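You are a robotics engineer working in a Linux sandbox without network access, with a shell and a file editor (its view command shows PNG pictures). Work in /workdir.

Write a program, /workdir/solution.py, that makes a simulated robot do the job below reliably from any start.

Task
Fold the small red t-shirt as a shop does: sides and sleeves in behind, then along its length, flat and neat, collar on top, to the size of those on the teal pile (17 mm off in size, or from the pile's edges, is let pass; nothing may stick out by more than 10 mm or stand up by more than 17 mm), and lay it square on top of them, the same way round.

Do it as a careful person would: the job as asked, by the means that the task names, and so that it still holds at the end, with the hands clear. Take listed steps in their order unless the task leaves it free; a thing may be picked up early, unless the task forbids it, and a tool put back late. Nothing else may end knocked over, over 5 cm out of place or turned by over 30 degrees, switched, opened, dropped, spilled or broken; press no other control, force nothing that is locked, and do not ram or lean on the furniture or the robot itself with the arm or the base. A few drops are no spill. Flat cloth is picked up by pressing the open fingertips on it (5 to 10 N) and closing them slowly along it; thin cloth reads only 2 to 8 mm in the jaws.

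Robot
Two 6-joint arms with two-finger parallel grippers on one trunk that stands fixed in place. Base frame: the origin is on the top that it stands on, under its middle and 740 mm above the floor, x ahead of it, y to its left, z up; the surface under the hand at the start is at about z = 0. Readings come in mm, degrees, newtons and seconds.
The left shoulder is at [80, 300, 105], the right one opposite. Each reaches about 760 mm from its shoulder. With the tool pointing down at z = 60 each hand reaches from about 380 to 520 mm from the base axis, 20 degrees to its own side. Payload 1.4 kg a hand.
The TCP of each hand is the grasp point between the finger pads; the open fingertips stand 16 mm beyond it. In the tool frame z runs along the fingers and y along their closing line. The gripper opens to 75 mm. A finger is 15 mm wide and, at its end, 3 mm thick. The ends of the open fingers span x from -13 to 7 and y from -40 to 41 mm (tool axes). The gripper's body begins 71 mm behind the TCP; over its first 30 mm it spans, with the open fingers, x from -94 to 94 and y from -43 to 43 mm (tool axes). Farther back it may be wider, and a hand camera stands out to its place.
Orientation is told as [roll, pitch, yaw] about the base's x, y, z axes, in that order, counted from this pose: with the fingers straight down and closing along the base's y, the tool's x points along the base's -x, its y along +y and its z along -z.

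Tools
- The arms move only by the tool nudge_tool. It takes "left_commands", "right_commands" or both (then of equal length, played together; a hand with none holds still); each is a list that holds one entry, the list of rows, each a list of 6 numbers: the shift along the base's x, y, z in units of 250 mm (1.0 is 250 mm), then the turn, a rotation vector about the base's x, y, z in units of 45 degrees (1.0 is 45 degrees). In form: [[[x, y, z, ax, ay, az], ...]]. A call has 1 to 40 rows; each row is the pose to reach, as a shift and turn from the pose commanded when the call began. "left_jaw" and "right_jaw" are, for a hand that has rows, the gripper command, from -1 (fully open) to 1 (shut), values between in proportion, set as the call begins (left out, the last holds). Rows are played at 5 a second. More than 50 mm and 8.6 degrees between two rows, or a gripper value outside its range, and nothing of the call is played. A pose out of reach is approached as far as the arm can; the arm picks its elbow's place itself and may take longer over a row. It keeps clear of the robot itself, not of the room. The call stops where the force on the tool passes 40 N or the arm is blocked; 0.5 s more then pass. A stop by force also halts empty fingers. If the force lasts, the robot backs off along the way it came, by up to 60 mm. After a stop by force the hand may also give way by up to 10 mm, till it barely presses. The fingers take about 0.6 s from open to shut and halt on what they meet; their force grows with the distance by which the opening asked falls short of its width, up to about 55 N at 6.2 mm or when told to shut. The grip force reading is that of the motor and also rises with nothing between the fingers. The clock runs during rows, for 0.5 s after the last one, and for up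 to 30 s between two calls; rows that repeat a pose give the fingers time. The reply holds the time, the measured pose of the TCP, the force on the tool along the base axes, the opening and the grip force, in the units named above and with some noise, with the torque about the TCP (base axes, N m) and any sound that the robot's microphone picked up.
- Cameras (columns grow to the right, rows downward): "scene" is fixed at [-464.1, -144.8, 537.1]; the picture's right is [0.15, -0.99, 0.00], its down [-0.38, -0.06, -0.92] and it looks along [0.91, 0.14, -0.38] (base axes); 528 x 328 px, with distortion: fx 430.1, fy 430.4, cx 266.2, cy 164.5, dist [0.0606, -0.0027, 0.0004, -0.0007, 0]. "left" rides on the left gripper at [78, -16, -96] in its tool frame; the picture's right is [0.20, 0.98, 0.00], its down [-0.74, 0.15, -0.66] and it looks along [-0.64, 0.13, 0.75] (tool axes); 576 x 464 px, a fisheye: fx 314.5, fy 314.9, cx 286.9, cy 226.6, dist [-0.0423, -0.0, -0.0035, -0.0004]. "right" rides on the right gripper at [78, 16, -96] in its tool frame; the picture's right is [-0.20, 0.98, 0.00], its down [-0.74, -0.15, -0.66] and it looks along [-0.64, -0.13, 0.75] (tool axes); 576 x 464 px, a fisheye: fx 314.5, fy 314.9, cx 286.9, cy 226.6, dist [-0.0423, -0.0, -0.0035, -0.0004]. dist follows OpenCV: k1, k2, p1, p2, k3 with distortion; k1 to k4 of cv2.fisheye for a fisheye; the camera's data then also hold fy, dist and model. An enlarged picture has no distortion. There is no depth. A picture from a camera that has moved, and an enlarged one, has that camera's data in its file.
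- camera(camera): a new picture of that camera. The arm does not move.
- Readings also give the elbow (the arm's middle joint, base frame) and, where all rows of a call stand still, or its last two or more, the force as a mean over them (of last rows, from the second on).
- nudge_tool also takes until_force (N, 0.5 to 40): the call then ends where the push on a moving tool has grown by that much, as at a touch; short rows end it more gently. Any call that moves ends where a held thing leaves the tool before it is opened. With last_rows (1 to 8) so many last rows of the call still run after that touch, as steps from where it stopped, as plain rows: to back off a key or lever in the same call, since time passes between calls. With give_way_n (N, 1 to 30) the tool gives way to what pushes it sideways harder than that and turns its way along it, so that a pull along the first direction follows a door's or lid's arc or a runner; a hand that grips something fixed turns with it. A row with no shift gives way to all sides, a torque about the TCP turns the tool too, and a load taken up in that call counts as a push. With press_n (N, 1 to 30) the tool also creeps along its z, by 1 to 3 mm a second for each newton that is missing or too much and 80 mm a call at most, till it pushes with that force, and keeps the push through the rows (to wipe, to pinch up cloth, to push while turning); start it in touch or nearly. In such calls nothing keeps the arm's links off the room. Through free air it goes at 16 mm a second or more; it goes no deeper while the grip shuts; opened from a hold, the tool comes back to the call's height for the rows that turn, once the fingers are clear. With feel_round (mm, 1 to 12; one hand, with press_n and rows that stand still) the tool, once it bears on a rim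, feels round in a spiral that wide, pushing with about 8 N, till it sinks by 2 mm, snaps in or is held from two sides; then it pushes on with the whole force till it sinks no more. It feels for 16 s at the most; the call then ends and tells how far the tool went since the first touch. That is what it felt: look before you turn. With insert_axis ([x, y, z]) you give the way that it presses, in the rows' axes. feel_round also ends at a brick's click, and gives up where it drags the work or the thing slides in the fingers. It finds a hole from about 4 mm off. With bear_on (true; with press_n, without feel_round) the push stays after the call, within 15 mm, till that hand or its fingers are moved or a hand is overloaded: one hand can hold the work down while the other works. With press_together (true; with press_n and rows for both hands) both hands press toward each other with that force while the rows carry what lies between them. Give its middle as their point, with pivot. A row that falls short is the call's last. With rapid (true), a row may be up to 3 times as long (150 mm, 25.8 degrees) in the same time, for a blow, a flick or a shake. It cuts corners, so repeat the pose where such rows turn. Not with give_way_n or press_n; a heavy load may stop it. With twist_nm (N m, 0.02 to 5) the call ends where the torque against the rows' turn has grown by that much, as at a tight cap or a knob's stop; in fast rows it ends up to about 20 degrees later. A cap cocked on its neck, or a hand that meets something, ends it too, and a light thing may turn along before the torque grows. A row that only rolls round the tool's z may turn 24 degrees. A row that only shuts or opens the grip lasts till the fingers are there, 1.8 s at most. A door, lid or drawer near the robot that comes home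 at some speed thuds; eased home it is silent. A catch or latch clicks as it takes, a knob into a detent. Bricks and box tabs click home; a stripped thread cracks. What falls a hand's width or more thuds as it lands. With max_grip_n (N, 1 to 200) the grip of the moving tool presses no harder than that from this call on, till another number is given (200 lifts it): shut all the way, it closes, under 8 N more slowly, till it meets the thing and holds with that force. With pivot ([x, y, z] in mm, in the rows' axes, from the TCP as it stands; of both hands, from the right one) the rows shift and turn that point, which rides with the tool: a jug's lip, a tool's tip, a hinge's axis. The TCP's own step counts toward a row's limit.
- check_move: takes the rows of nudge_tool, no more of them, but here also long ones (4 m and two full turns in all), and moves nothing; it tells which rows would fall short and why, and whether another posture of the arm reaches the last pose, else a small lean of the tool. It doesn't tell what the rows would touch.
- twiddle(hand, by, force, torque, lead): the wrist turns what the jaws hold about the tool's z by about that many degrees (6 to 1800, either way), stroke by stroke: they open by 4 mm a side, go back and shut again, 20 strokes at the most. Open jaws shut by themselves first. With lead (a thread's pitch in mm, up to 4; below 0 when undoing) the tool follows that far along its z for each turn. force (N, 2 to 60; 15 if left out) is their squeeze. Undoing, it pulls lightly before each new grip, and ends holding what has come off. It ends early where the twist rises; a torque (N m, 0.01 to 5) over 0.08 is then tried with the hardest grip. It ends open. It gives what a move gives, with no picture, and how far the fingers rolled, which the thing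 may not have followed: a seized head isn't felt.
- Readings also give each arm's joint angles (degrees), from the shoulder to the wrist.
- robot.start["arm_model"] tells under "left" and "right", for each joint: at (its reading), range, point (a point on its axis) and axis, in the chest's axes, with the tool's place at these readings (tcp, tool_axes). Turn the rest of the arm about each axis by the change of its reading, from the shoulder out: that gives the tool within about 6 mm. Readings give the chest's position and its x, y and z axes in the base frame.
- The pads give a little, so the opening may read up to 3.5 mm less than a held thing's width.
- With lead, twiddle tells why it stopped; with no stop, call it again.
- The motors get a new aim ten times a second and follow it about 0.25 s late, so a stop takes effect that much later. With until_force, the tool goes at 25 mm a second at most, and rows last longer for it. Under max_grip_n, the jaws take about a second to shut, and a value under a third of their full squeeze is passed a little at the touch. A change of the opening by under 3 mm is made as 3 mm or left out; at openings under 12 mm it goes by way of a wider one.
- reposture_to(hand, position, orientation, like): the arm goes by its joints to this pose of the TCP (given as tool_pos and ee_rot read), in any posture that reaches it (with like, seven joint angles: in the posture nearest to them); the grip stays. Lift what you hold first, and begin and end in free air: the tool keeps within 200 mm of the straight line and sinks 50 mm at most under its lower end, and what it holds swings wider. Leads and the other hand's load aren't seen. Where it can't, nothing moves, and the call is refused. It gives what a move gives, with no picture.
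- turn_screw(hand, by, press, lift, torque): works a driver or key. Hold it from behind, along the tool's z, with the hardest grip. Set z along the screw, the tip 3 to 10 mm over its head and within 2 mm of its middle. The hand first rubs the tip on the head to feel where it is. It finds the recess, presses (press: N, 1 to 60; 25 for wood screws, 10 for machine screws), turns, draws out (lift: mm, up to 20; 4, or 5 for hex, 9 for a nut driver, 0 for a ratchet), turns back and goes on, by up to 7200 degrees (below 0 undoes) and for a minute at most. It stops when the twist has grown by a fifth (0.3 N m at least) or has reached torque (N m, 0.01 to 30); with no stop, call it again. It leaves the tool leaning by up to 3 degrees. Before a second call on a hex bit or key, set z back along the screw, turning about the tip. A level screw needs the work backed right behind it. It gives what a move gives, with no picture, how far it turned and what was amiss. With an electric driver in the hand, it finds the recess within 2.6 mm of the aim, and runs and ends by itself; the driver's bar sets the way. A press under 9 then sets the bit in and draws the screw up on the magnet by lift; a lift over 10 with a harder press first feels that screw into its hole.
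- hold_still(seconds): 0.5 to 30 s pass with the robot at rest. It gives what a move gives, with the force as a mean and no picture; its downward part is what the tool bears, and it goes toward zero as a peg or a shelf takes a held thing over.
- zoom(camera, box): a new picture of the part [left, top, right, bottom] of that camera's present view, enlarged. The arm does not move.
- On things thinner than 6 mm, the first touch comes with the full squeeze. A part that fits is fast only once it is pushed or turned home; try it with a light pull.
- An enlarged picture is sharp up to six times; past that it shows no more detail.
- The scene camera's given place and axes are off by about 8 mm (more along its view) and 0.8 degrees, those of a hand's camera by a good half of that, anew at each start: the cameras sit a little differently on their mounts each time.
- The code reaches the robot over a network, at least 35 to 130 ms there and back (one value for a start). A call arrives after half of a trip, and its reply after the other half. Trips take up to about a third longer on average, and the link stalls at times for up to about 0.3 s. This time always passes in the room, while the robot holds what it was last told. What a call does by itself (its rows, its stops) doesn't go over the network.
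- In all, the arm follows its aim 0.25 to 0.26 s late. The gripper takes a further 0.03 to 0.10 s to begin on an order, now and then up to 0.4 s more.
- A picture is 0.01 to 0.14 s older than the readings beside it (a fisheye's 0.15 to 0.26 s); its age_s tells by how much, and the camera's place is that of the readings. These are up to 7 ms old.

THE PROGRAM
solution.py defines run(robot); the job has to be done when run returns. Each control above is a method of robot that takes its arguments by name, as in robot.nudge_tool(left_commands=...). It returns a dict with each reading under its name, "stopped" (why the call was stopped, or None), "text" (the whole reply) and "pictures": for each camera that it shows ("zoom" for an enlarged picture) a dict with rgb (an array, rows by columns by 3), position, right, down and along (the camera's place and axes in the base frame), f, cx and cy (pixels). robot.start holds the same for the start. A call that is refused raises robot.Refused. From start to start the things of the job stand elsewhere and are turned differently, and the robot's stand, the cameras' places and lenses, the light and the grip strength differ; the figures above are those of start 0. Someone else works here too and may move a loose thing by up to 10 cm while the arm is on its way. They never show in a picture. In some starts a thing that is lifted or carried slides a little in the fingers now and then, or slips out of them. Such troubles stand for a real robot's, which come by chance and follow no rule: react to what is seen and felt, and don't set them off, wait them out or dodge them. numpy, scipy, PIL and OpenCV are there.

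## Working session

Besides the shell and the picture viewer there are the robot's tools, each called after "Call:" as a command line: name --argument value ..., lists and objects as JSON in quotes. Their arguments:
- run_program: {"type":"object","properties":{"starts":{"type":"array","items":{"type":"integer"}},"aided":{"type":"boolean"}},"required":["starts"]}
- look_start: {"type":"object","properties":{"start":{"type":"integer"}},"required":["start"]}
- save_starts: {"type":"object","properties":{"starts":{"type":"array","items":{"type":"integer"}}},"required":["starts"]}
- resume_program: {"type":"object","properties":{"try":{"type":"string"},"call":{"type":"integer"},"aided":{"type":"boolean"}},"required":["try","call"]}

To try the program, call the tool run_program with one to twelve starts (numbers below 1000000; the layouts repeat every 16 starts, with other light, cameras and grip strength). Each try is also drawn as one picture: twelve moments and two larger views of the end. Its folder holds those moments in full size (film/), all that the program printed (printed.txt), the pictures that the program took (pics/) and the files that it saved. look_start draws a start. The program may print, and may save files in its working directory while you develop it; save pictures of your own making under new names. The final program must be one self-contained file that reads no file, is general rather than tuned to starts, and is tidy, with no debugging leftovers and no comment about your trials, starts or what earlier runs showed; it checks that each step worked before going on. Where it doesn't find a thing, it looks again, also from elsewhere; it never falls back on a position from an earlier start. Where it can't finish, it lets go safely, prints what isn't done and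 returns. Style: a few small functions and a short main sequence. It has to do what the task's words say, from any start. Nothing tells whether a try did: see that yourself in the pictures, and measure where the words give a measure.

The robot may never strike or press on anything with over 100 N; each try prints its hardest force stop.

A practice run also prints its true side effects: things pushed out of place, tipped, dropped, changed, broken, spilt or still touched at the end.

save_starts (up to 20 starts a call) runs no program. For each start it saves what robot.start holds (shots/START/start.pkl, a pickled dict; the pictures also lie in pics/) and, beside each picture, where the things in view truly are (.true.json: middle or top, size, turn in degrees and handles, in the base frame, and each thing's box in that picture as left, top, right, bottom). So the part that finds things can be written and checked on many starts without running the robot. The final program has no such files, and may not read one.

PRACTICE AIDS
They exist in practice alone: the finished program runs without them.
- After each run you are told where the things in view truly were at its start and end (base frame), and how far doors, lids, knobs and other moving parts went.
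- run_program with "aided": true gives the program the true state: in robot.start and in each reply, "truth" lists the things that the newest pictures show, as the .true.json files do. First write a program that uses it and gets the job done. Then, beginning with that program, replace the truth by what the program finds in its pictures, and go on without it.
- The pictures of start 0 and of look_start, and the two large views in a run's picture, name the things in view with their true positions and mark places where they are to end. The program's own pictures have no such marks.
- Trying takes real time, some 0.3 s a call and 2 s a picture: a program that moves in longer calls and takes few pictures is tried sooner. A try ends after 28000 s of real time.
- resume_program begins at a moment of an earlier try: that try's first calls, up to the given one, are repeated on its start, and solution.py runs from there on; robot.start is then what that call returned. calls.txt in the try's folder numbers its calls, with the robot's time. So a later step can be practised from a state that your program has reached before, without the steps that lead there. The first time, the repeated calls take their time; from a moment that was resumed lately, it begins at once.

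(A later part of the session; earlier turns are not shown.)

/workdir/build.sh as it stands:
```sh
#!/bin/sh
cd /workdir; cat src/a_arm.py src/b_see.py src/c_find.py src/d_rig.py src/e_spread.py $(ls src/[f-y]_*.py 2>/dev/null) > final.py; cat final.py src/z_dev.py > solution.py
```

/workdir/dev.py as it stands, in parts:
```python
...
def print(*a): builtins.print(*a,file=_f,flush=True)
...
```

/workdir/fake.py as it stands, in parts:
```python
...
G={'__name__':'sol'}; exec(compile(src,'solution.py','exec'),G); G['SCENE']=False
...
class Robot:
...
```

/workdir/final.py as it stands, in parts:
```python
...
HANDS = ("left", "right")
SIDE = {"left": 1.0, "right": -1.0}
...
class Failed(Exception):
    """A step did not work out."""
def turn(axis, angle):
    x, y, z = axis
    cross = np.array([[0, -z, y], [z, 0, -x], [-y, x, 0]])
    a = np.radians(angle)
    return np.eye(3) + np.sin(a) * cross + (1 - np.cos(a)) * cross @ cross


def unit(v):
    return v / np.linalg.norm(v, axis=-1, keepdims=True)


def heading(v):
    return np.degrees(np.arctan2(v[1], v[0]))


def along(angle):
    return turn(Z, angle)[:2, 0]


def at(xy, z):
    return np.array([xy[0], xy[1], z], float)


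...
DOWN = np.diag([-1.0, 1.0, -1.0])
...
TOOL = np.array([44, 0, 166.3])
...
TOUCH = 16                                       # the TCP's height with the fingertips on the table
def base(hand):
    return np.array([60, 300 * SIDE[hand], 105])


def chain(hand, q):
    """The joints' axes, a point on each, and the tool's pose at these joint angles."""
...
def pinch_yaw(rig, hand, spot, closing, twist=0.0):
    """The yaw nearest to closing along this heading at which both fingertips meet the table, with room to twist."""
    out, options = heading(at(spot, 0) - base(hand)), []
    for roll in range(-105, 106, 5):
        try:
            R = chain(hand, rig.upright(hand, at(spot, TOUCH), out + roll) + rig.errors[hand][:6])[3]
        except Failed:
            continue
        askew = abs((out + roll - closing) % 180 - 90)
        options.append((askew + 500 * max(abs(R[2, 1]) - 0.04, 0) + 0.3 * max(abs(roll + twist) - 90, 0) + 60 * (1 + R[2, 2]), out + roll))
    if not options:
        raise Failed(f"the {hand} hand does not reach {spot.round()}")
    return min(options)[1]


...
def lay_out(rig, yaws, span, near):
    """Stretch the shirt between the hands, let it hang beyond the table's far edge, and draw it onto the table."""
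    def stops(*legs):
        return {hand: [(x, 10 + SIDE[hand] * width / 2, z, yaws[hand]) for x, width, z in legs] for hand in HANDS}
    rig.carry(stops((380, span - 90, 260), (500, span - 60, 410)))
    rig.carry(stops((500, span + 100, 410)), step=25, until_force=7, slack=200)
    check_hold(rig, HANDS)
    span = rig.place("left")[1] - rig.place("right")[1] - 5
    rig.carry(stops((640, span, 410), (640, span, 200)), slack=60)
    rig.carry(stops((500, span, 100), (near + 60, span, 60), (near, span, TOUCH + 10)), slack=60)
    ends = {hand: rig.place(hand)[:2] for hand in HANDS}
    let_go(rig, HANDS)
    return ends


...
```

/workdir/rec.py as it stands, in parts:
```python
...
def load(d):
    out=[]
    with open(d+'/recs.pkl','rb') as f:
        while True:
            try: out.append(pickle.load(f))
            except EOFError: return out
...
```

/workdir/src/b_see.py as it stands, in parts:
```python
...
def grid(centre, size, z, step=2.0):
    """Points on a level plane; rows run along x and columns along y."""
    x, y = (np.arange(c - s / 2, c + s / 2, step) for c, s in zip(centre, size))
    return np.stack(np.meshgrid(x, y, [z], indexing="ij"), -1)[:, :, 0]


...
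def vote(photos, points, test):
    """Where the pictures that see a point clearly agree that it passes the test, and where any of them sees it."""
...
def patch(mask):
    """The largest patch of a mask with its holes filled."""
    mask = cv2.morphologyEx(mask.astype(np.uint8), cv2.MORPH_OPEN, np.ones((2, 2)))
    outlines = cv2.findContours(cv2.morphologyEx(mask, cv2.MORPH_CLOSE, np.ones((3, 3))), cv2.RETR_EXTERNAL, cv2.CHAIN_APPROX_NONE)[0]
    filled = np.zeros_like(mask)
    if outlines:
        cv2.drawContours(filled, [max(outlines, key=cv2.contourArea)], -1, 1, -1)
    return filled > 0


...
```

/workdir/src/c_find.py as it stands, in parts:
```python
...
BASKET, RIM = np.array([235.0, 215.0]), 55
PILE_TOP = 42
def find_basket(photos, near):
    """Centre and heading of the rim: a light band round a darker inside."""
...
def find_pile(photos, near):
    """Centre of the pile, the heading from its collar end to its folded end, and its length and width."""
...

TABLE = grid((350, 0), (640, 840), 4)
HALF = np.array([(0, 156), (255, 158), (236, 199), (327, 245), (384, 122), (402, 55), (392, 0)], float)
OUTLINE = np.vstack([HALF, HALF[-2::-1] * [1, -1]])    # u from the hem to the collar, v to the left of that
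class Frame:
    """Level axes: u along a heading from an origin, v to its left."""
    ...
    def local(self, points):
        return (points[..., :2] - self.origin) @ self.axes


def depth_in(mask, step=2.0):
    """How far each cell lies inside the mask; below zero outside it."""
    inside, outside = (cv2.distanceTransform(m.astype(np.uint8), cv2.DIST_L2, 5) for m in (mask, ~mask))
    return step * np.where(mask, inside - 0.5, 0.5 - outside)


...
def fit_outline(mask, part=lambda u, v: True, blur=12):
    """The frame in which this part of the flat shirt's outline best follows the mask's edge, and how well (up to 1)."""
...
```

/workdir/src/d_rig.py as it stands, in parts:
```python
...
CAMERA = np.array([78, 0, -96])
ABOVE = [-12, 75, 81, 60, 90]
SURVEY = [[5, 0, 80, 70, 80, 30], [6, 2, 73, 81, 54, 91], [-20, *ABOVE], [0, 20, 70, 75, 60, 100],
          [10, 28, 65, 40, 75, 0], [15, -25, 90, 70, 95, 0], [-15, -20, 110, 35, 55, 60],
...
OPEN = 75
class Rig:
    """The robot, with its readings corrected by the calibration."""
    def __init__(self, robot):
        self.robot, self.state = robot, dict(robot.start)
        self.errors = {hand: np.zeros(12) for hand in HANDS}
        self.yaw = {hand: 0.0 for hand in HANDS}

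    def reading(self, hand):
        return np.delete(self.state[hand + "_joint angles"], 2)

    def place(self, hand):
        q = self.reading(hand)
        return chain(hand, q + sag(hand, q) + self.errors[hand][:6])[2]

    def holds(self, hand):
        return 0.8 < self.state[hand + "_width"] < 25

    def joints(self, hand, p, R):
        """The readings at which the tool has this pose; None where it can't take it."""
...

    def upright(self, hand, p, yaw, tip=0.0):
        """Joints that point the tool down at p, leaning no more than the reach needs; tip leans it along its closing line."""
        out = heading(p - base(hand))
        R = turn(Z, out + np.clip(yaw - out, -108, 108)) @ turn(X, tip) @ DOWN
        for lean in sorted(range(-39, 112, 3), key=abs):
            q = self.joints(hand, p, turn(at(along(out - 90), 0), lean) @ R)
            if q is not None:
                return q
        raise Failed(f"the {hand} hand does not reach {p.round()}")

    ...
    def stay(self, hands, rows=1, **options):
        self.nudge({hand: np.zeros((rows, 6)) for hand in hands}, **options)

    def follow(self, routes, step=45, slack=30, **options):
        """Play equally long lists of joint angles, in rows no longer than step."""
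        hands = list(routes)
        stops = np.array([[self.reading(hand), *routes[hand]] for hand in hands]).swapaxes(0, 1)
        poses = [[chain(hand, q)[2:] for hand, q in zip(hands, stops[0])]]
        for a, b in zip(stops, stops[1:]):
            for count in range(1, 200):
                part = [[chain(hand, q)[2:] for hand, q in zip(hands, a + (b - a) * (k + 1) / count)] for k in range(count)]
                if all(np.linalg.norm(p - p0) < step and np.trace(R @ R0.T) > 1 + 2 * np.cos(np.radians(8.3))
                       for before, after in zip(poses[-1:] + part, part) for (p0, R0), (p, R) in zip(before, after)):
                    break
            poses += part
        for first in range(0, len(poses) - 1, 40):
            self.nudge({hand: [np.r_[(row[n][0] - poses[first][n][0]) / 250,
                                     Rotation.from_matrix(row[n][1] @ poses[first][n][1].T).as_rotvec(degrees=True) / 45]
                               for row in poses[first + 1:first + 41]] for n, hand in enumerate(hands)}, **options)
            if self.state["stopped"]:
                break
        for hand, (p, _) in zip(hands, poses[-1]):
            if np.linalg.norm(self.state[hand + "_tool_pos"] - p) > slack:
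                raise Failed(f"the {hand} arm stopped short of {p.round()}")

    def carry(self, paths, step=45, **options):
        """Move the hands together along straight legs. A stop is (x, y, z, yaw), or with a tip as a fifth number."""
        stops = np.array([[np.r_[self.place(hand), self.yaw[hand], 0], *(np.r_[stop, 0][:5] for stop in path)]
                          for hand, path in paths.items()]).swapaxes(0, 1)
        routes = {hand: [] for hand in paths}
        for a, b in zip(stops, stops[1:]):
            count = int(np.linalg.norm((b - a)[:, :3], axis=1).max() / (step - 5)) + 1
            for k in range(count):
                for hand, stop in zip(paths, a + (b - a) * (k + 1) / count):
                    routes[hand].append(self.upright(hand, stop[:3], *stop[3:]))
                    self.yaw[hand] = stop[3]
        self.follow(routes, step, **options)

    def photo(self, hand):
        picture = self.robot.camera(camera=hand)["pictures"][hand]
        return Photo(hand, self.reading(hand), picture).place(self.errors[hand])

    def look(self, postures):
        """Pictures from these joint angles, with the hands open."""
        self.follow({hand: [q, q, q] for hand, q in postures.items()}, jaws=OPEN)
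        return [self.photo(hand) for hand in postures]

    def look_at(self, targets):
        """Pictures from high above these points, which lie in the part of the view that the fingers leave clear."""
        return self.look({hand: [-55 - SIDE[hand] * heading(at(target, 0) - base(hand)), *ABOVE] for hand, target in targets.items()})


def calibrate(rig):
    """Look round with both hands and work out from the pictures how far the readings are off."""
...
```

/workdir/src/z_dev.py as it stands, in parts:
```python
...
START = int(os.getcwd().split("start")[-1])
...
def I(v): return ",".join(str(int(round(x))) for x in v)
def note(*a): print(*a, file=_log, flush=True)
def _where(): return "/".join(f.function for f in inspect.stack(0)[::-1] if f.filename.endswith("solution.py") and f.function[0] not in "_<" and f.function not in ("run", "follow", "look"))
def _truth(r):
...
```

View /workdir/v/a.png

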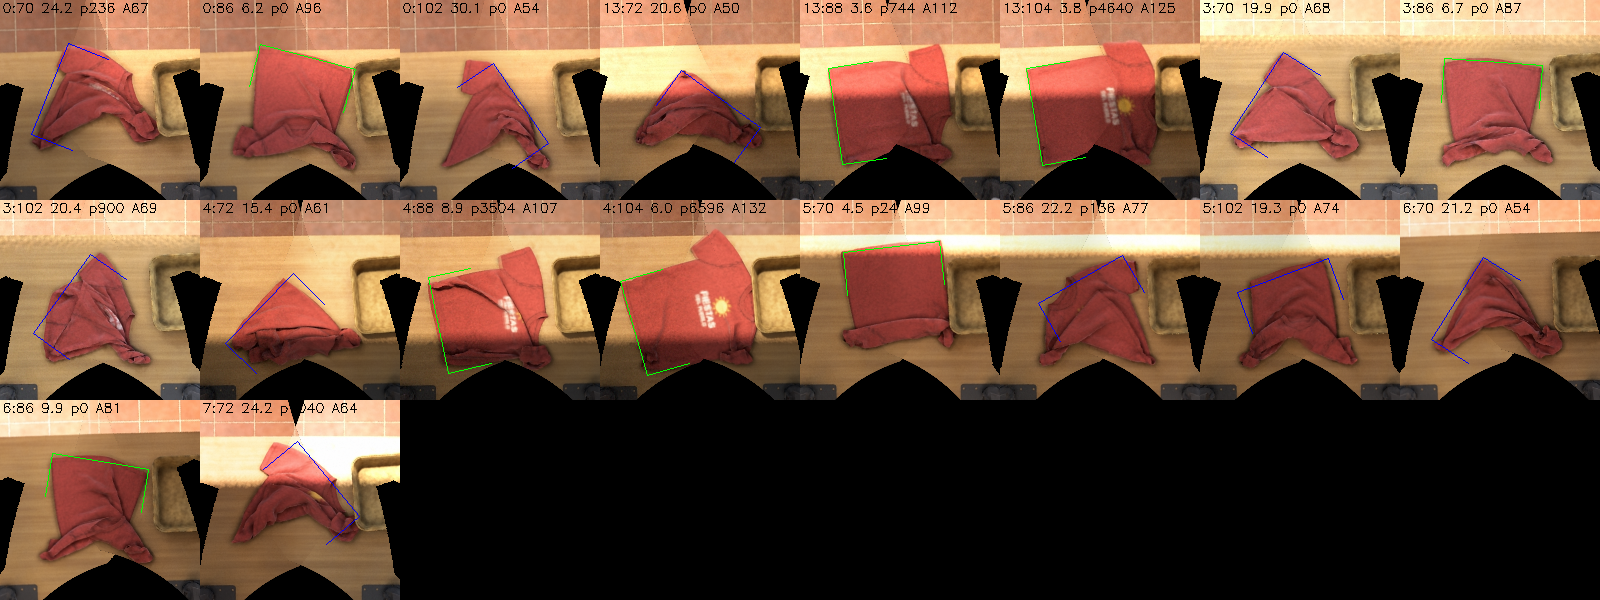

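```bash
cd /workdir; mkdir -p old; cp -r src old/src014
python3 - <<'E'
import re
p='src/b_see.py'; s=open(p).read()
s=s.replace("cv2.MORPH_OPEN, np.ones((2, 2)))","cv2.MORPH_OPEN, np.ones((3, 3)))"); open(p,'w').write(s)
p='src/c_find.py'; s=open(p).read()
s=s.replace('''def depth_in(''','''class Shirt:
    """The red cloth as these pictures show it at this height."""

    def __init__(self, photos, z=4):
        red = vote(photos, grid(*VIEW, z), is_red)[0]
        self.mask = patch(red)
        self.points = TABLE[self.mask][:, :2]
        self.shows_print = np.count_nonzero(cv2.erode(self.mask.astype(np.uint8), np.ones((7, 7))) & ~red) > 150

    def tip(self, far):
        """The spot at which to pinch the tip where far is greatest, and the heading in which that tip points."""
        tip = self.points[far.argmax()]
        away = np.linalg.norm(self.points - tip, axis=1)
        return self.points[away < 32].mean(0), heading(tip - self.points[away < 70].mean(0))

    def flap(self):
        """The tip that sticks out farthest from the bulk of the cloth."""
        depth = depth_in(self.mask)
        return self.tip(-depth_in(depth >= min(44, 0.7 * depth.max()))[self.mask])

    def edge(self, start, angle):
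        """The point where the cloth ends on the way from start along this heading."""
        u, v = Frame(start, angle).local(self.points).T
        return start + along(angle) * (u[np.abs(v) < 5].max(initial=0) + 1)

    def hem(self):
        """The frame of a stretch of the outline that runs like the hem and the two sides; None if there is none."""
        outline = cv2.findContours(self.mask.astype(np.uint8), cv2.RETR_EXTERNAL, cv2.CHAIN_APPROX_NONE)[0][0]
        columns, rows = cv2.approxPolyDP(outline, 2, True)[:, 0].T
        outline = np.append(TABLE[rows, columns, :2] @ [1, 1j], TABLE[rows[0], columns[0], :2] @ [1, 1j])
        run, best = np.r_[0, np.cumsum(np.abs(np.diff(outline)))], (12.5, None)
        for width in (290, 305, 320):
            way = np.linspace(0, 280 + width, 60)
            model = np.interp(way, [0, 140, 140 + width, 280 + width], np.array([140, 0, 0, 140]) + 0.5j * width * np.array([1, 1, -1, -1]))
            parts = np.interp(np.arange(0, run[-1], 4)[:, None] + way, run, outline, period=run[-1])
            turns = np.exp(1j * np.angle(parts @ (model - model.mean()).conj()))
            origins = parts - turns[:, None] * model
            k = origins.std(1).argmin()
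            if origins[k].std() < best[0]:
                best = origins[k].std(), Frame((origins[k].mean().real, origins[k].mean().imag), np.angle(turns[k], deg=True))
        return best[1]


def depth_in(''')
s=s.replace("TABLE = grid((350, 0), (640, 840), 4)","VIEW = (350, -40), (640, 920)\nTABLE = grid(*VIEW, 0)")
open(p,'w').write(s)
p='src/d_rig.py'; s=open(p).read()
s=s.replace("ABOVE = [-12, 75, 81, 60, 90]","ABOVE = [-10, 68, 82, 51, 89]").replace("[-20, *ABOVE]","[-20, -12, 75, 81, 60, 90]")
s=s.replace("self.yaw = {hand: 0.0 for hand in HANDS}","self.aim = {hand: np.zeros(3) for hand in HANDS}")
a=s.index("    def upright"); b=s.index("        for lean in sorted")
s=s[:a]+'''    def upright(self, hand, stop):
        """The joints for a stop: x, y, z, yaw, and the degrees by which the tool's top tilts toward x and y.

        The tool leans in or out beyond that as little as the reach needs.
        """
        p, yaw, tilt = np.array(stop[:3], float), stop[3], np.r_[stop[4:], 0, 0]
        out = heading(p - base(hand))
        roll = 110 + np.degrees(TOOL[0] / np.hypot(*(p - base(hand))[:2])) / 2
        R = Rotation.from_rotvec([-tilt[1], tilt[0], 0], degrees=True).as_matrix() @ turn(Z, out + np.clip(yaw - out, -roll, roll)) @ DOWN
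'''+s[b:]
s=s.replace("step=45, slack=30, **options","step=45, **options")
s=s.replace('''            if self.state["stopped"]:
                break
''','''            if self.state["stopped"]:
                raise Failed(self.state["stopped"])
''').replace("> slack:","> 60:")
a=s.index("    def carry"); b=s.index("    def photo")
s=s[:a]+'''    def go(self, paths, **options):
        """Move the hands together from stop to stop, by their joints."""
        self.follow({hand: [self.upright(hand, stop) for stop in path] for hand, path in paths.items()}, **options)
        self.aim.update({hand: np.r_[path[-1], 0, 0][3:6] for hand, path in paths.items()})

    def carry(self, paths, step=45, **options):
        """The same along straight legs."""
        stops = np.array([[np.r_[self.place(hand), self.aim[hand]], *(np.r_[stop, 0, 0][:6] for stop in path)]
                          for hand, path in paths.items()]).swapaxes(0, 1)
        counts = np.linalg.norm(np.diff(stops, axis=0)[..., :3], axis=2).max(1) // (step - 5) + 1
        fine = np.vstack([np.linspace(a, b, int(count) + 1)[1:] for a, b, count in zip(stops, stops[1:], counts)])
        self.go(dict(zip(paths, fine.swapaxes(0, 1))), step=step, **options)

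'''+s[b:]
s=s.replace("[-55 - SIDE[hand]","[-45 - SIDE[hand]")
open(p,'w').write(s)
E
cat > src/e_spread.py <<'E'


# ---------------------------------------------------------------- the basket

PARKING = np.array([232.0, -312.0])


def shift_basket(rig, near, goal, goal_facing):
    """Slide the basket by its right wall to this centre and heading. Returns where it stood."""
    score, centre, yaw = find_basket(rig.look_at({"right": near}), near)
    wall = min(range(4), key=lambda k: along(yaw + 90 * k)[1])
    reach, facing = BASKET[wall % 2] / 2 - 5, (yaw + 90 * wall + 90 + 180) % 360 - 180
    grip, end = centre + reach * along(facing - 90), goal + reach * along(goal_facing - 90)
    rig.go({"right": [(*grip, z, facing) for z in (190, 140)]}, jaws=44)
    rig.carry({"right": [(*grip, RIM - 12, facing)]}, step=30)
    rig.stay(["right"], jaws=0)
    check_hold(rig, ["right"])
    for _ in range(2):
        rig.carry({"right": [(*end, RIM - 12, goal_facing)]}, step=25)
    rig.stay(["right"], jaws=44)
    rig.carry({"right": [(*end, 190, goal_facing)]})
    return centre, facing


# ---------------------------------------------------------------- pinching cloth

def overview(rig, z=4):
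    return Shirt(rig.look({hand: [3, *ABOVE] for hand in HANDS}), z)


def grip_at(rig, hand, spot, closing, twist=0.0, tilt=(0, 0)):
    """The stop for a pinch that closes nearly along this heading, with both fingertips on the table and room to twist."""
    out, options = heading(at(spot, 0) - base(hand)), []
    for roll in range(-114, 115, 3):
        stop = np.r_[spot, TOUCH, out + roll, tilt]
        try:
            R = chain(hand, rig.upright(hand, stop) + rig.errors[hand][:6])[3]
        except Failed:
            continue
        askew = abs((out + roll - closing) % 180 - 90)
        uneven = abs(R[2, 1] + np.radians(along(out + roll + 90) @ tilt))
        options.append((askew + 500 * max(uneven - 0.04, 0) + 0.3 * max(abs(roll + twist) - 90, 0) + 60 * (1 + R[2, 2]), stop))
    if not options:
        raise Failed(f"the {hand} hand does not reach {spot.round()}")
    return min(options, key=lambda option: option[0])[1]


def raised(hand, stop, z):
    """This stop at another height; high up, also far enough ahead of the arm's own base."""
    x, y = base(hand)[:2]
    ahead = x + np.sqrt(max(0, 215 ** 2 - (stop[1] - y) ** 2)) if z > 100 else 0
    return np.r_[max(stop[0], ahead), stop[1], z, stop[3:]]


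def pinch(rig, grips, opening=44, height=0):
    """Press the open fingertips on the cloth at these stops and close them."""
    rig.go({hand: [raised(hand, stop, 150 + height), raised(hand, stop, 65 + height)] for hand, stop in grips.items()}, jaws=opening)
    rig.carry({hand: [raised(hand, stop, TOUCH + 14 + height)] for hand, stop in grips.items()}, step=30)
    rig.stay(grips, rows=6, press_n=6)
    rig.stay(grips, jaws=0, press_n=6)
    check_hold(rig, grips)


def check_hold(rig, hands):
    for hand in hands:
        if not rig.holds(hand):
            raise Failed(f"the {hand} hand holds nothing")


def let_go(rig, hands, opening=40):
    """Open the fingers and draw them out along their length."""
    rig.stay(hands, jaws=opening)
    stops = {hand: np.r_[rig.place(hand) - 35 * chain(hand, rig.reading(hand))[3][:, 2], rig.aim[hand]] for hand in hands}
    rig.carry({hand: [stop, raised(hand, stop, max(stop[2] + 30, 120))] for hand, stop in stops.items()})


# ---------------------------------------------------------------- spreading the shirt

MIDDLE, NEAR = 12, 140    # the shirt is laid out about this y, up to this x


def trail(rig, hand, way):
    """Let the shirt hang from this hand and draw it out across the table, leftward for way = 1."""
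    here, s = rig.place(hand), SIDE[hand]
    path = [(400, -220 * way, 570), (420, -120 * way, 440), (420, 60 * way, 250), (410, 220 * way, 90)]
    if way == s:
        path[:2] = [(400, -100 * way, 540), (420, -50 * way, 420)]
    rig.carry({hand: [raised(hand, np.r_[here, rig.aim[hand]], max(200, here[2]))] + [(*p, heading(p - base(hand))) for p in path]})
    let_go(rig, [hand])


def take_out(rig):
    """Lift the shirt from the parked basket by the tip that sticks out of the heap."""
    spot, out = Shirt(rig.look_at({"right": PARKING - [0, 50]}), 12).flap()
    pinch(rig, {"right": grip_at(rig, "right", spot, out + 90, tilt=15 * along(out))}, opening=40, height=5)
    trail(rig, "right", 1)


def lay_out(rig, yaws, span, neatly):
    """Stretch the shirt between the hands, let it hang beyond the table's far edge, and draw it onto the table."""
    def move(*legs):
        rig.carry({hand: [(x, MIDDLE + SIDE[hand] * width / 2, z, yaws[hand], tilt, 0) for x, width, z, tilt in legs] for hand in HANDS})
        check_hold(rig, HANDS)

    move((400, span - 30, 260, 0), (540, span, 420, 0), (640, span, 410, 0))
    if neatly:
        move((640, span, 200, 0), (500, span, 100, 0), (260, span, 60, 0), (NEAR, span, TOUCH + 14, 0))
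    else:
        move((640, span, 200, 0), (500, span, 100, 0), (250, min(span, 340), 90, 0), (NEAR, min(span, 290), 75, 0))
    let_go(rig, HANDS)


def lay_by_tips(rig, tips):
    """Pinch across these (spot, heading) tips and lay the shirt out with them pointing apart."""
    twists = {hand: (90 * SIDE[hand] - out + 180) % 360 - 180 for hand, (_, out) in tips.items()}
    grips = {hand: grip_at(rig, hand, spot, out + 90, twists[hand]) for hand, (spot, out) in tips.items()}
    pinch(rig, grips)
    span = min(420, np.linalg.norm(tips["left"][0] - tips["right"][0]) + 20)
    lay_out(rig, {hand: grips[hand][3] + twists[hand] for hand in HANDS}, span, False)


def lay_by_hem(rig, shirt, hem, left_side):
    """Pinch the hem's corners, the one on this side of its frame with the left hand, and lay the shirt out from them."""
    grips, yaws = {}, {}
    u, v = hem.local(shirt.points).T
    for hand in HANDS:
        side = left_side * SIDE[hand]
        corner = shirt.points[(side * v - u - 99 * (u > 70)).argmax()]
        spot = shirt.edge(corner + hem.axes @ [40, -24 * side], hem.angle + 180) + hem.axes @ [HEM_IN, 0]
        twist = (90 + 90 * (1 - left_side) - (hem.angle + 90) + 180) % 360 - 180
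        grips[hand] = grip_at(rig, hand, spot, hem.angle, twist)
        yaws[hand] = grips[hand][3] + twist
    pinch(rig, grips, opening=HEM_OPEN)
    lay_out(rig, yaws, 2 * (HALF[0, 1] - 24) + 16, True)


def spread(rig):
    """Lay the shirt out again and again by better corners till it lies flat, face down, with its hem toward the robot."""
    drawn_out = True
    for attempt in range(5):
        shirt = overview(rig)
        hem = shirt.hem()
        tips = {hand: shirt.tip(shirt.points @ along((90 if drawn_out else 115) * SIDE[hand])) for hand in HANDS}
        try:
            if hem and not drawn_out:
                score, frame = fit_outline(shirt.mask)
                note("   FIT", round(score, 2), I(frame.origin), round(frame.angle), "hem", I(hem.origin), round(hem.angle), shirt.shows_print, len(shirt.points) * 4)
                if abs(hem.angle) < 45 and shirt.shows_print:
                    spot, out = shirt.tip(shirt.points @ along(-80))
                    pinch(rig, {"right": grip_at(rig, "right", spot, out + 90)})
                    trail(rig, "right", 1)
                    drawn_out = True
                    continue
                if abs(hem.angle) < 15 and score > 0.6:
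                    return frame
                lay_by_hem(rig, shirt, hem, -1 if abs(hem.angle) > 135 or shirt.shows_print else 1)
            else:
                if not drawn_out:
                    apex = shirt.tip(shirt.points[:, 0])
                    tips[min(HANDS, key=lambda hand: np.linalg.norm(tips[hand][0] - apex[0]))] = apex
                lay_by_tips(rig, tips)
            drawn_out = False
        except Failed as failure:
            note("   FAILED", failure)
            holding = [hand for hand in HANDS if rig.holds(hand) and rig.place(hand)[2] > 60]
            if holding:
                trail(rig, holding[0], SIDE[holding[0]])
                drawn_out = True
            let_go(rig, HANDS)
    raise Failed("the shirt would not lie flat")
E
cat > src/f_fold.py <<'E'


# ---------------------------------------------------------------- folding

def turn_over(rig, goals, lean, height):
    """Carry the pinched edge over in an arc to these spots, tilting the tool the way it goes, and let go."""
    paths, t = {}, np.linspace(0, 1, 9)[1:]
    for hand, goal in goals.items():
        start, (yaw, *tilt) = rig.place(hand)[:2], rig.aim[hand]
        way = goal - start
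        paths[hand] = [(*start + way * (1 - np.cos(np.pi * k)) / 2, TOUCH + height * k + 0.4 * np.linalg.norm(way) * np.sin(np.pi * k),
                        yaw, *tilt + lean * k * unit(way)) for k in t]
    rig.carry(paths, step=32)
    rig.carry({hand: path[-1:] for hand, path in paths.items()})
    check_hold(rig, goals)
    let_go(rig, goals, 28)


def fold_side(rig, shirt, frame, side, line):
    """Fold this side and its sleeve onto the back, about v = line."""
    far, near = HANDS if side > 0 else HANDS[::-1]
    opening, across = FOLD_OPEN, FOLD_ACROSS
    inset = opening / 2 - 4 if across else 12
    outs = {near: frame.angle + 90 * side, far: frame.angle + 110 * side}
    spots = {near: shirt.edge(frame(32, 0), outs[near]), far: shirt.edge(frame(322, 130 * side), outs[far])}
    grips = {hand: grip_at(rig, hand, spots[hand] - inset * along(outs[hand]), outs[hand] + 90 * (not across)) for hand in HANDS}
    pinch(rig, grips, opening)
    goals = {}
    for hand in HANDS:
        u, v = frame.local(grips[hand])
        goals[hand] = frame(u, 2 * line - v + side * (opening - 10) * across)
    turn_over(rig, goals, 35, 18)


def fold_hem(rig, shirt, frame):
    """Fold the hem's end onto the back."""
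    u, v = frame.local(shirt.points).T
    grips, goals = {}, {}
    for hand in HANDS:
        s = SIDE[hand]
        edge = frame.local(shirt.edge(frame(30, 0), frame.angle + 90 * s))[1]
        end = frame.local(shirt.edge(frame(60, edge - 20 * s), frame.angle + 180))[0]
        if HEM_ACROSS:
            spot, closing, tilt = (end + 14, edge - 14 * s), 0, 22
        else:
            spot, closing, tilt = (end + 16, edge - 10 * s), 90, 12
        grips[hand] = grip_at(rig, hand, frame(*spot), frame.angle + closing, tilt=tilt * along(frame.angle + 90 * s))
        goals[hand] = frame(2 * (u.max() - 229) - spot[0] - 26 * HEM_ACROSS, spot[1] - 4 * s)
    pinch(rig, grips, 40, 6)
    turn_over(rig, goals, 30, 32)


def fold(rig, frame):
    shirt = overview(rig)
    fold_side(rig, shirt, frame, 1, 94)
    shirt = overview(rig, 6)
    shift = np.mean([frame.local(shirt.edge(frame(u, 0), frame.angle - 90))[1] for u in (100, 150, 200)]) + HALF[0, 1]
    line = np.mean([frame.local(shirt.edge(frame(u, 0), frame.angle + 90))[1] for u in (100, 200, 300)])
    note("   SIDE shift", round(shift), "line", round(line))
    frame = Frame(frame(0, shift), frame.angle)
    fold_side(rig, shirt, frame, -1, -94)
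    shirt = overview(rig, 8)
    note("   WIDTH", [I([frame.local(shirt.edge(frame(u, 0), frame.angle + a))[1] for a in (90, -90)]) for u in (30, 100, 200, 300, 360)])
    fold_hem(rig, shirt, frame)
    return frame


# ---------------------------------------------------------------- stacking

def stack(rig, frame, near):
    """Pinch the folded end, and lay the shirt on the pile with the collar end first, which turns it face up."""
    centre, angle, size = find_pile(rig.look_at({"left": near}), near)
    pile = Frame(centre, angle)
    shirt = overview(rig, 10)
    u, v = frame.local(shirt.points).T
    note("   SIZE", I([u.min(), u.max(), v.min(), v.max()]), "pile", I(centre), round(angle), I(size))
    middle = np.mean(np.percentile(v[u < u.min() + 60], [1, 99]))
    spot = shirt.edge(frame(u.mean(), middle), frame.angle + 180) + 16 * along(frame.angle)
    grip = np.r_[spot, TOUCH, frame.angle + 90, 0, 12]
    pinch(rig, {"left": grip}, 50, 10)
    yaw = pile.angle + 90
    rig.carry({"left": [(*spot + 60 * along(frame.angle), 130, *grip[3:]), (*spot + 110 * along(frame.angle), 300, *grip[3:])]}, step=30)
    rig.carry({"left": [(*base("left")[:2] + 300 * unit(pile(-135, 0) - base("left")[:2]), 310, yaw), (*pile(-135, 0), 290, yaw)]}, step=35)
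    check_hold(rig, ["left"])
    rig.carry({"left": [(*pile(-135, 0), 250, yaw), (*pile(-100, 0), 235, yaw), (*pile(0, 0), 165, yaw),
                        (*pile(100, 0), PILE_TOP + TOUCH + 18, yaw, *20 * along(pile.angle))]}, step=25)
    rig.carry({"left": [(*pile(100, 0), PILE_TOP + TOUCH + 18, yaw, *20 * along(pile.angle))]})
    let_go(rig, ["left"])
    rig.look_at({"left": centre})


def run(robot):
    global HEM_IN, HEM_OPEN, FOLD_OPEN, FOLD_ACROSS, HEM_ACROSS
    HEM_IN, HEM_OPEN = [(14, 36), (11, 28), (20, 36)][START % 3]
    FOLD_OPEN, FOLD_ACROSS, HEM_ACROSS = [28, 38][START // 2 % 2], START % 4 != 3, START % 2
    rig = Rig(robot)
    photos = calibrate(rig)
    pile = find_pile(photos, (300, 500))[0]
    home = shift_basket(rig, Shirt(photos, 60).points.mean(0), PARKING, 0)
    take_out(rig)
    stack(rig, fold(rig, spread(rig)), pile)
    shift_basket(rig, PARKING, *home)
    rig.look({hand: [3, *ABOVE] for hand in HANDS})
E
python3 - <<'E'
p='/workdir/src/z_dev.py'; s=open(p).read()
s=s.replace('"run", "follow", "look")','"run", "follow", "look", "go", "carry", "stay", "photo", "nudge")')
open(p,'w').write(s)
E
cat > fakeshirt.py <<'E'
def _fake_shirts():
    def poly(P, pr=False):
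        s = Shirt.__new__(Shirt); m = np.zeros(TABLE.shape[:2], np.uint8); P = (np.array(P, float) - TABLE[0, 0, :2]) / 2
        cv2.fillPoly(m, [P[:, ::-1].astype(np.int32)], 1); s.mask = m > 0; s.points = TABLE[s.mask][:, :2]; s.shows_print = pr; return s
    O = OUTLINE + [NEAR - 8, MIDDLE]
    f = lambda lo, hi: np.c_[O[:, 0], np.clip(O[:, 1], MIDDLE + lo, MIDDLE + hi)]
    yield poly([(400, 250), (380, 0), (420, -230), (470, 0)])
    yield poly([(125, 170), (125, -150), (420, -130), (430, -40)])
    yield poly([(120, 180), (120, -160), (200, -135), (480, -140), (480, 165), (200, 160)])
    yield poly(O); yield poly(O); yield poly(f(-300, 94)); yield poly(f(-94, 94))
    yield poly([(305, -82), (534, -82), (534, 106), (305, 106)])
_S = _fake_shirts(); _ov = overview
def overview(rig, z=4):
    rig.follow({hand: [[3, *ABOVE]] for hand in HANDS}, jaws=OPEN); return next(_S)
E
cat > dry1.py <<'E'
exec(open('/workdir/fakeshirt.py').read(),G)
G['Shirt'].flap=lambda c:(np.array([250.,-375]),-75)
G['find_basket']=lambda ph,near:(1,np.array([393.,-193]),118) if near is not G['PARKING'] else (1,G['PARKING'],90)
_p=np.load('/workdir/v/piles.npy')[int(sys.argv[2])%16]
G['find_pile']=lambda *a:(_p[:2],_p[2],(229,189))
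G['START']=int(sys.argv[2])
G['run'](Robot()); print(open('log.txt').read())
E
head -3 dry1.py >/dev/null; tail -5 fake.py; ls v/*.pkl
```

```text
        for k in ('right','down','along'): p[k]=D@p[k]
        return dict(pictures={camera:p})
def cal(rig):
    ph=[p for q in G['SURVEY'] for p in rig.look({h:q for h in G['HANDS']})]; rig.errors=pickle.load(open(f'/workdir/v/E{sys.argv[1]}.pkl','rb')); return ph
G['calibrate']=cal
v/E0.pkl
v/E1.pkl
v/E10.pkl
v/E12.pkl
v/E13.pkl
v/E15.pkl
v/E2.pkl
v/E3.pkl
v/E5.pkl
v/E6.pkl
v/E7.pkl
v/E8.pkl
v/ba0.pkl
v/ba2.pkl
v/ba4.pkl
v/cal0.pkl
v/cal1.pkl
v/cal10.pkl
v/cal12.pkl
v/cal13.pkl
v/cal15.pkl
v/cal2.pkl
v/cal2_0.pkl
v/cal2_1.pkl
v/cal2_10.pkl
v/cal2_12.pkl
v/cal2_13.pkl
v/cal2_15.pkl
v/cal2_2.pkl
v/cal2_3.pkl
v/cal2_5.pkl
v/cal2_6.pkl
v/cal2_7.pkl
v/cal2_8.pkl
v/cal3.pkl
v/cal5.pkl
v/cal6.pkl
v/cal7.pkl
v/cal8.pkl
v/feat0.pkl
v/feat10.pkl
v/feat11.pkl
v/feat13.pkl
v/feat15.pkl
v/feat2.pkl
v/feat4.pkl
v/feat6.pkl
v/feat8.pkl
```

```bash
cd /workdir; cp dry1.py dry_tail.py
python3 - <<'E'
s=open('/workdir/fake.py').read()+open('/workdir/dry_tail.py').read()
open('/workdir/dry1.py','w').write(s)
E
rm dry_tail.py; ./build.sh; python3 dry1.py 8 0 | grep -v truth | cut -c1-170 | tail -n +11
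```

```text
#31 t=35 real 0/2 shift_basket/look_at n=12 | r 356,-216,428 48,28,-75 F0,0,0 w75.0 g0 
#33 t=39 real 0/2 shift_basket n=19 | r 446,-292,140 -3,-2,30 F0,0,0 w44.0 g0 
#34 t=41 real 0/2 shift_basket n=4 | r 446,-292,43 1,6,30 F0,0,0 w44.0 g0 
#35 t=42 real 0/2 shift_basket n=1 | r 446,-292,43 1,6,30 F0,0,0 w4.0 g50 
#36 t=45 real 0/2 shift_basket n=13 | r 232,-424,43 2,6,2 F0,0,0 w4.0 g50 
#37 t=46 real 0/2 shift_basket n=1 | r 232,-424,43 2,6,2 F0,0,0 w4.0 g50 
#38 t=46 real 0/2 shift_basket n=1 | r 232,-424,43 2,6,2 F0,0,0 w44.0 g0 
#39 t=48 real 0/2 shift_basket n=5 | r 232,-424,190 -8,-6,2 F0,0,0 w44.0 g0 
#40 t=53 real 0/2 take_out/look_at n=22 | r 309,-482,428 48,28,-127 F0,0,0 w75.0 g0 
#42 t=56 real 0/2 take_out/pinch/pinch n=13 | r 250,-375,70 -4,19,-74 F0,0,0 w40.0 g0 
#43 t=57 real 0/2 take_out/pinch/pinch n=2 | r 250,-375,35 -4,19,-74 F0,0,0 w40.0 g0 
#44 t=59 real 0/2 take_out/pinch/pinch n=6 | r 250,-375,35 -4,19,-74 F0,0,0 w40.0 g0 
#45 t=60 real 0/2 take_out/pinch/pinch n=1 | r 250,-375,35 -4,19,-74 F0,0,0 w4.0 g50 
#46 t=68 real 0/3 take_out/trail n=40 | r 420,9,304 -4,-43,43 F0,0,0 w4.0 g50 
#47 t=71 real 0/3 take_out/trail n=8 | r 410,220,90 -4,-40,59 F0,0,0 w4.0 g50 
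#48 t=71 real 0/3 take_out/trail/let_go n=1 | r 410,220,90 -4,-40,59 F0,0,0 w40.0 g0 
#49 t=72 real 0/3 take_out/trail/let_go n=2 | r 396,202,147 -4,-40,59 F0,0,0 w40.0 g0 
#50 t=76 real 0/3 spread n=16 | l 321,159,409 -48,28,59 F0,0,0 w75.0 g0 | r 322,-138,428 48,28,-59 F0,0,0 w75.0 g0 
#51 t=82 real 0/3 spread/lay_by_tips/pinch/pinch n=25 | l 402,231,65 0,0,-84 F0,0,0 w44.0 g0 | r 420,-211,65 5,3,91 F0,0,0 w44.0 g0 
#52 t=83 real 0/3 spread/lay_by_tips/pinch/pinch n=2 | l 402,231,30 0,0,-84 F0,0,0 w44.0 g0 | r 420,-211,30 5,3,91 F0,0,0 w44.0 g0 
#53 t=85 real 0/3 spread/lay_by_tips/pinch/pinch n=6 | l 402,231,30 0,0,-84 F0,0,0 w44.0 g0 | r 420,-211,30 5,3,91 F0,0,0 w44.0 g0 
#54 t=85 real 0/3 spread/lay_by_tips/pinch/pinch n=1 | l 402,231,30 0,0,-84 F0,0,0 w4.0 g50 | r 420,-211,30 5,3,91 F0,0,0 w4.0 g50 
#55 t=90 real 0/4 spread/lay_by_tips/lay_out/move n=20 | l 640,222,410 75,-10,-98 F0,0,0 w4.0 g50 | r 640,-198,410 -70,-5,95 F0,0,0 w4.0 g50 
#56 t=95 real 0/4 spread/lay_by_tips/lay_out/move n=24 | l 140,157,75 -3,6,-90 F0,0,0 w4.0 g50 | r 140,-133,75 1,6,92 F0,0,0 w4.0 g50 
#57 t=96 real 0/4 spread/lay_by_tips/lay_out/let_go n=1 | l 140,157,75 -3,6,-90 F0,0,0 w40.0 g0 | r 140,-133,75 1,6,92 F0,0,0 w40.0 g0 
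#58 t=98 real 0/4 spread/lay_by_tips/lay_out/let_go n=4 | l 217,154,140 0,0,-90 F0,0,0 w40.0 g0 | r 191,-129,140 2,6,92 F0,0,0 w40.0 g0 
#59 t=103 real 0/4 spread n=23 | l 321,159,409 -48,28,59 F0,0,0 w75.0 g0 | r 322,-138,428 48,28,-59 F0,0,0 w75.0 g0 
   FIT 0.33 287,-139 92 hem 274,-143 93 False 63200
  !!hands 136
#60 t=106 real 0/6 spread/lay_by_hem/pinch/pinch n=15 | l 147,-135,65 0,1,1 F0,0,0 w36.0 g0 | r 395,-119,65 -3,5,6 F0,0,0 w36.0 g0 
#61 t=107 real 0/6 spread/lay_by_hem/pinch/pinch n=2 | l 147,-135,30 0,1,1 F0,0,0 w36.0 g0 | r 395,-119,30 -3,5,6 F0,0,0 w36.0 g0 
#62 t=109 real 0/6 spread/lay_by_hem/pinch/pinch n=6 | l 147,-135,30 0,1,1 F0,0,0 w36.0 g0 | r 395,-119,30 -3,5,6 F0,0,0 w36.0 g0 
#63 t=110 real 0/6 spread/lay_by_hem/pinch/pinch n=1 | l 147,-135,30 0,1,1 F0,0,0 w4.0 g50 | r 395,-119,30 -3,5,6 F0,0,0 w4.0 g50 
  !!hands 178
#64 t=117 real 0/6 spread/lay_by_hem/lay_out/move n=34 | l 640,152,410 78,-14,-104 F0,0,0 w4.0 g50 | r 640,-128,410 70,11,-80 F0,0,0 w4.0 g50 
#65 t=123 real 0/6 spread/lay_by_hem/lay_out/move n=26 | l 140,152,30 -2,3,-92 F0,0,0 w4.0 g50 | r 140,-128,30 -5,-2,-49 F0,0,0 w4.0 g50 
#66 t=124 real 0/6 spread/lay_by_hem/lay_out/let_go n=1 | l 140,152,30 -2,3,-92 F0,0,0 w40.0 g0 | r 140,-128,30 -5,-2,-49 F0,0,0 w40.0 g0 
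#67 t=125 real 0/6 spread/lay_by_hem/lay_out/let_go n=4 | l 214,150,120 0,0,-92 F0,0,0 w40.0 g0 | r 185,-125,120 -5,-2,-59 F0,0,0 w40.0 g0 
#68 t=131 real 0/7 spread n=23 | l 321,159,409 -48,28,59 F0,0,0 w75.0 g0 | r 322,-138,428 48,28,-59 F0,0,0 w75.0 g0 
   FIT 0.42 479,13 -180 hem 480,13 -180 False 110796
#69 t=136 real 0/8 spread/lay_by_hem/pinch/pinch n=25 | l 467,140,65 0,0,-91 F0,0,0 w36.0 g0 | r 467,-116,65 1,3,92 F0,0,0 w36.0 g0 
#70 t=137 real 0/8 spread/lay_by_hem/pinch/pinch n=2 | l 467,140,30 0,0,-91 F0,0,0 w36.0 g0 | r 467,-116,30 4,4,93 F0,0,0 w36.0 g0 
#71 t=139 real 0/8 spread/lay_by_hem/pinch/pinch n=6 | l 467,140,30 0,0,-91 F0,0,0 w36.0 g0 | r 467,-116,30 4,4,93 F0,0,0 w36.0 g0 
#72 t=140 real 0/8 spread/lay_by_hem/pinch/pinch n=1 | l 467,140,30 0,0,-91 F0,0,0 w4.0 g50 | r 467,-116,30 4,4,93 F0,0,0 w4.0 g50 
#73 t=144 real 0/8 spread/lay_by_hem/lay_out/move n=18 | l 640,152,410 78,-15,-104 F0,0,0 w4.0 g50 | r 640,-128,410 -76,-12,100 F0,0,0 w4.0 g50 
#74 t=150 real 0/8 spread/lay_by_hem/lay_out/move n=26 | l 140,152,30 -2,3,-92 F0,0,0 w4.0 g50 | r 140,-128,30 1,6,92 F0,0,0 w4.0 g50 
#75 t=151 real 0/8 spread/lay_by_hem/lay_out/let_go n=1 | l 140,152,30 -2,3,-92 F0,0,0 w40.0 g0 | r 140,-128,30 1,6,92 F0,0,0 w40.0 g0 
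#76 t=152 real 0/8 spread/lay_by_hem/lay_out/let_go n=4 | l 214,150,120 0,0,-92 F0,0,0 w40.0 g0 | r 184,-124,120 2,6,92 F0,0,0 w40.0 g0 
#77 t=157 real 0/8 spread n=23 | l 321,159,409 -48,28,59 F0,0,0 w75.0 g0 | r 322,-138,428 48,28,-59 F0,0,0 w75.0 g0 
   FIT 0.96 131,13 0 hem 134,13 0 False 138788
#78 t=158 real 0/9 fold n=1 | l 321,159,409 -48,28,59 F0,0,0 w75.0 g0 | r 322,-138,428 48,28,-59 F0,0,0 w75.0 g0 
  !!hands 179
#79 t=161 real 0/9 fold/fold_side/pinch/pinch n=14 | l 423,229,65 0,0,18 F0,0,0 w28.0 g0 | r 164,159,65 -3,0,1 F0,0,0 w28.0 g0 
#80 t=162 real 0/9 fold/fold_side/pinch/pinch n=2 | l 423,229,30 0,0,18 F0,0,0 w28.0 g0 | r 164,159,30 -6,1,1 F0,0,0 w28.0 g0 
#81 t=164 real 0/9 fold/fold_side/pinch/pinch n=6 | l 423,229,30 0,0,18 F0,0,0 w28.0 g0 | r 164,159,30 -6,1,1 F0,0,0 w28.0 g0 
#82 t=165 real 0/9 fold/fold_side/pinch/pinch n=1 | l 423,229,30 0,0,18 F0,0,0 w4.0 g50 | r 164,159,30 -6,1,1 F0,0,0 w4.0 g50 
#83 t=169 real 0/9 fold/fold_side/turn_over n=15 | l 421,-2,34 8,-25,23 F0,0,0 w4.0 g50 | r 164,72,34 30,0,0 F0,0,0 w4.0 g50 
#84 t=169 real 0/9 fold/fold_side/turn_over n=1 | l 421,-2,34 8,-25,23 F0,0,0 w4.0 g50 | r 164,72,34 30,0,0 F0,0,0 w4.0 g50 
#85 t=170 real 0/10 fold/fold_side/turn_over/let_go n=1 | l 421,-2,34 8,-25,23 F0,0,0 w28.0 g0 | r 164,72,34 30,0,0 F0,0,0 w28.0 g0 
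#86 t=171 real 0/10 fold/fold_side/turn_over/let_go n=3 | l 409,-12,120 -2,-27,27 F0,0,0 w28.0 g0 | r 163,55,120 30,0,0 F0,0,0 w28.0 g0 
  !!hands 144
#87 t=174 real 0/10 fold n=11 | l 321,159,409 -48,28,59 F0,0,0 w75.0 g0 | r 322,-138,428 48,28,-59 F0,0,0 w75.0 g0 
   SIDE shift -2 line 96
  !!hands 179
#88 t=178 real 0/10 fold/fold_side/pinch/pinch n=14 | l 162,-135,65 0,1,-3 F0,0,0 w28.0 g0 | r 421,-205,65 -4,4,-19 F0,0,0 w28.0 g0 
#89 t=179 real 0/10 fold/fold_side/pinch/pinch n=2 | l 162,-135,30 0,1,-3 F0,0,0 w28.0 g0 | r 421,-205,30 -4,4,-19 F0,0,0 w28.0 g0 
#90 t=180 real 0/10 fold/fold_side/pinch/pinch n=6 | l 162,-135,30 0,1,-3 F0,0,0 w28.0 g0 | r 421,-205,30 -4,4,-19 F0,0,0 w28.0 g0 
#91 t=181 real 0/10 fold/fold_side/pinch/pinch n=1 | l 162,-135,30 0,1,-3 F0,0,0 w4.0 g50 | r 421,-205,30 -4,4,-19 F0,0,0 w4.0 g50 
#92 t=185 real 0/10 fold/fold_side/turn_over n=15 | l 162,-50,34 -35,0,-3 F0,0,0 w4.0 g50 | r 423,16,34 -13,-24,-22 F0,0,0 w4.0 g50 
#93 t=186 real 0/10 fold/fold_side/turn_over n=1 | l 162,-50,34 -35,0,-3 F0,0,0 w4.0 g50 | r 423,16,34 -13,-24,-22 F0,0,0 w4.0 g50 
#94 t=186 real 0/10 fold/fold_side/turn_over/let_go n=1 | l 162,-50,34 -35,0,-3 F0,0,0 w28.0 g0 | r 423,16,34 -13,-24,-22 F0,0,0 w28.0 g0 
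#95 t=188 real 0/10 fold/fold_side/turn_over/let_go n=3 | l 164,-29,120 -35,0,-3 F0,0,0 w28.0 g0 | r 412,29,120 -3,-28,-26 F0,0,0 w28.0 g0 
  !!hands 161
#96 t=191 real 0/10 fold n=12 | l 321,159,409 -48,28,59 F0,0,0 w75.0 g0 | r 322,-138,428 48,28,-59 F0,0,0 w75.0 g0 
   WIDTH ['96,-94', '97,-93', '98,-92', '99,-91', '99,-91']
  !!hands 155
#97 t=194 real 0/10 fold/fold_hem/pinch/pinch n=14 | l 147,97,71 -12,1,-2 F0,0,0 w40.0 g0 | r 147,-73,71 7,2,2 F0,0,0 w40.0 g0 
#98 t=195 real 0/10 fold/fold_hem/pinch/pinch n=2 | l 147,97,36 -12,1,-2 F0,0,0 w40.0 g0 | r 147,-73,36 7,2,2 F0,0,0 w40.0 g0 
#99 t=197 real 0/10 fold/fold_hem/pinch/pinch n=6 | l 147,97,36 -12,1,-2 F0,0,0 w40.0 g0 | r 147,-73,36 7,2,2 F0,0,0 w40.0 g0 
#100 t=198 real 0/10 fold/fold_hem/pinch/pinch n=1 | l 147,97,36 -12,1,-2 F0,0,0 w4.0 g50 | r 147,-73,36 7,2,2 F0,0,0 w4.0 g50 
  !!hands 168
#101 t=202 real 0/10 fold/fold_hem/turn_over n=21 | l 465,90,48 -24,5,-8 F0,0,0 w4.0 g50 | r 463,-72,48 24,6,9 F0,0,0 w4.0 g50 
  !!hands 168
#102 t=203 real 0/11 fold/fold_hem/turn_over n=1 | l 465,90,48 -24,5,-8 F0,0,0 w4.0 g50 | r 463,-72,48 24,6,9 F0,0,0 w4.0 g50 
  !!hands 168
#103 t=204 real 0/11 fold/fold_hem/turn_over/let_go n=1 | l 465,90,48 -24,5,-8 F0,0,0 w28.0 g0 | r 463,-72,48 24,6,9 F0,0,0 w28.0 g0 
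#104 t=205 real 0/11 fold/fold_hem/turn_over/let_go n=3 | l 470,104,120 -26,-4,-8 F0,0,0 w28.0 g0 | r 468,-85,120 26,-3,8 F0,0,0 w28.0 g0 
#105 t=211 real 0/11 stack/look_at n=25 | l 145,585,409 -48,28,160 F0,0,0 w75.0 g0 
#107 t=214 real 0/11 stack n=13 | l 321,159,409 -48,28,59 F0,0,0 w75.0 g0 | r 322,-138,428 48,28,-59 F0,0,0 w75.0 g0 
   SIZE 172,404,-91,99 pile 255,566 31 229,189
#108 t=216 real 0/11 stack/pinch/pinch n=9 | l 319,12,75 -5,12,64 F0,0,0 w50.0 g0 
#109 t=217 real 0/11 stack/pinch/pinch n=2 | l 319,12,40 -5,12,64 F0,0,0 w50.0 g0 
#110 t=219 real 0/11 stack/pinch/pinch n=6 | l 319,12,40 -5,12,64 F0,0,0 w50.0 g0 
#111 t=220 real 0/11 stack/pinch/pinch n=1 | l 319,12,40 -5,12,64 F0,0,0 w4.0 g50 
#112 t=223 real 0/11 stack n=13 | l 429,11,300 -27,21,67 F0,0,0 w4.0 g50 
#113 t=229 real 0/11 stack n=25 | l 139,496,290 -28,-18,125 F0,0,0 w4.0 g50 
#114 t=233 real 0/11 stack n=19 | l 341,617,76 3,-5,121 F0,0,0 w4.0 g50 
#115 t=234 real 0/11 stack n=1 | l 341,617,76 3,-5,121 F0,0,0 w4.0 g50 
#116 t=235 real 0/11 stack/let_go n=1 | l 341,617,76 3,-5,121 F0,0,0 w40.0 g0 
#117 t=236 real 0/11 stack/let_go n=2 | l 344,616,141 -6,-7,122 F0,0,0 w40.0 g0 
#118 t=239 real 0/11 stack/look_at n=12 | l 145,585,409 -48,28,160 F0,0,0 w75.0 g0 
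#120 t=241 real 0/11 shift_basket/look_at n=9 | r 349,-407,428 48,28,-111 F0,0,0 w75.0 g0 
#122 t=246 real 0/11 shift_basket n=21 | r 232,-424,140 2,6,2 F0,0,0 w44.0 g0 
#123 t=247 real 0/11 shift_basket n=4 | r 232,-424,43 2,6,2 F0,0,0 w44.0 g0 
#124 t=248 real 0/11 shift_basket n=1 | r 232,-424,43 2,6,2 F0,0,0 w4.0 g50 
#125 t=251 real 0/11 shift_basket n=13 | r 446,-292,43 1,6,30 F0,0,0 w4.0 g50 
#126 t=252 real 0/11 shift_basket n=1 | r 446,-292,43 1,6,30 F0,0,0 w4.0 g50 
#127 t=253 real 0/11 shift_basket n=1 | r 446,-292,43 1,6,30 F0,0,0 w44.0 g0 
#128 t=254 real 0/11 shift_basket n=4 | r 446,-292,190 -8,-10,31 F0,0,0 w44.0 g0 
#129 t=259 real 0/12  n=18 | l 321,159,409 -48,28,59 F0,0,0 w75.0 g0 | r 322,-138,428 48,28,-59 F0,0,0 w75.0 g0 
```

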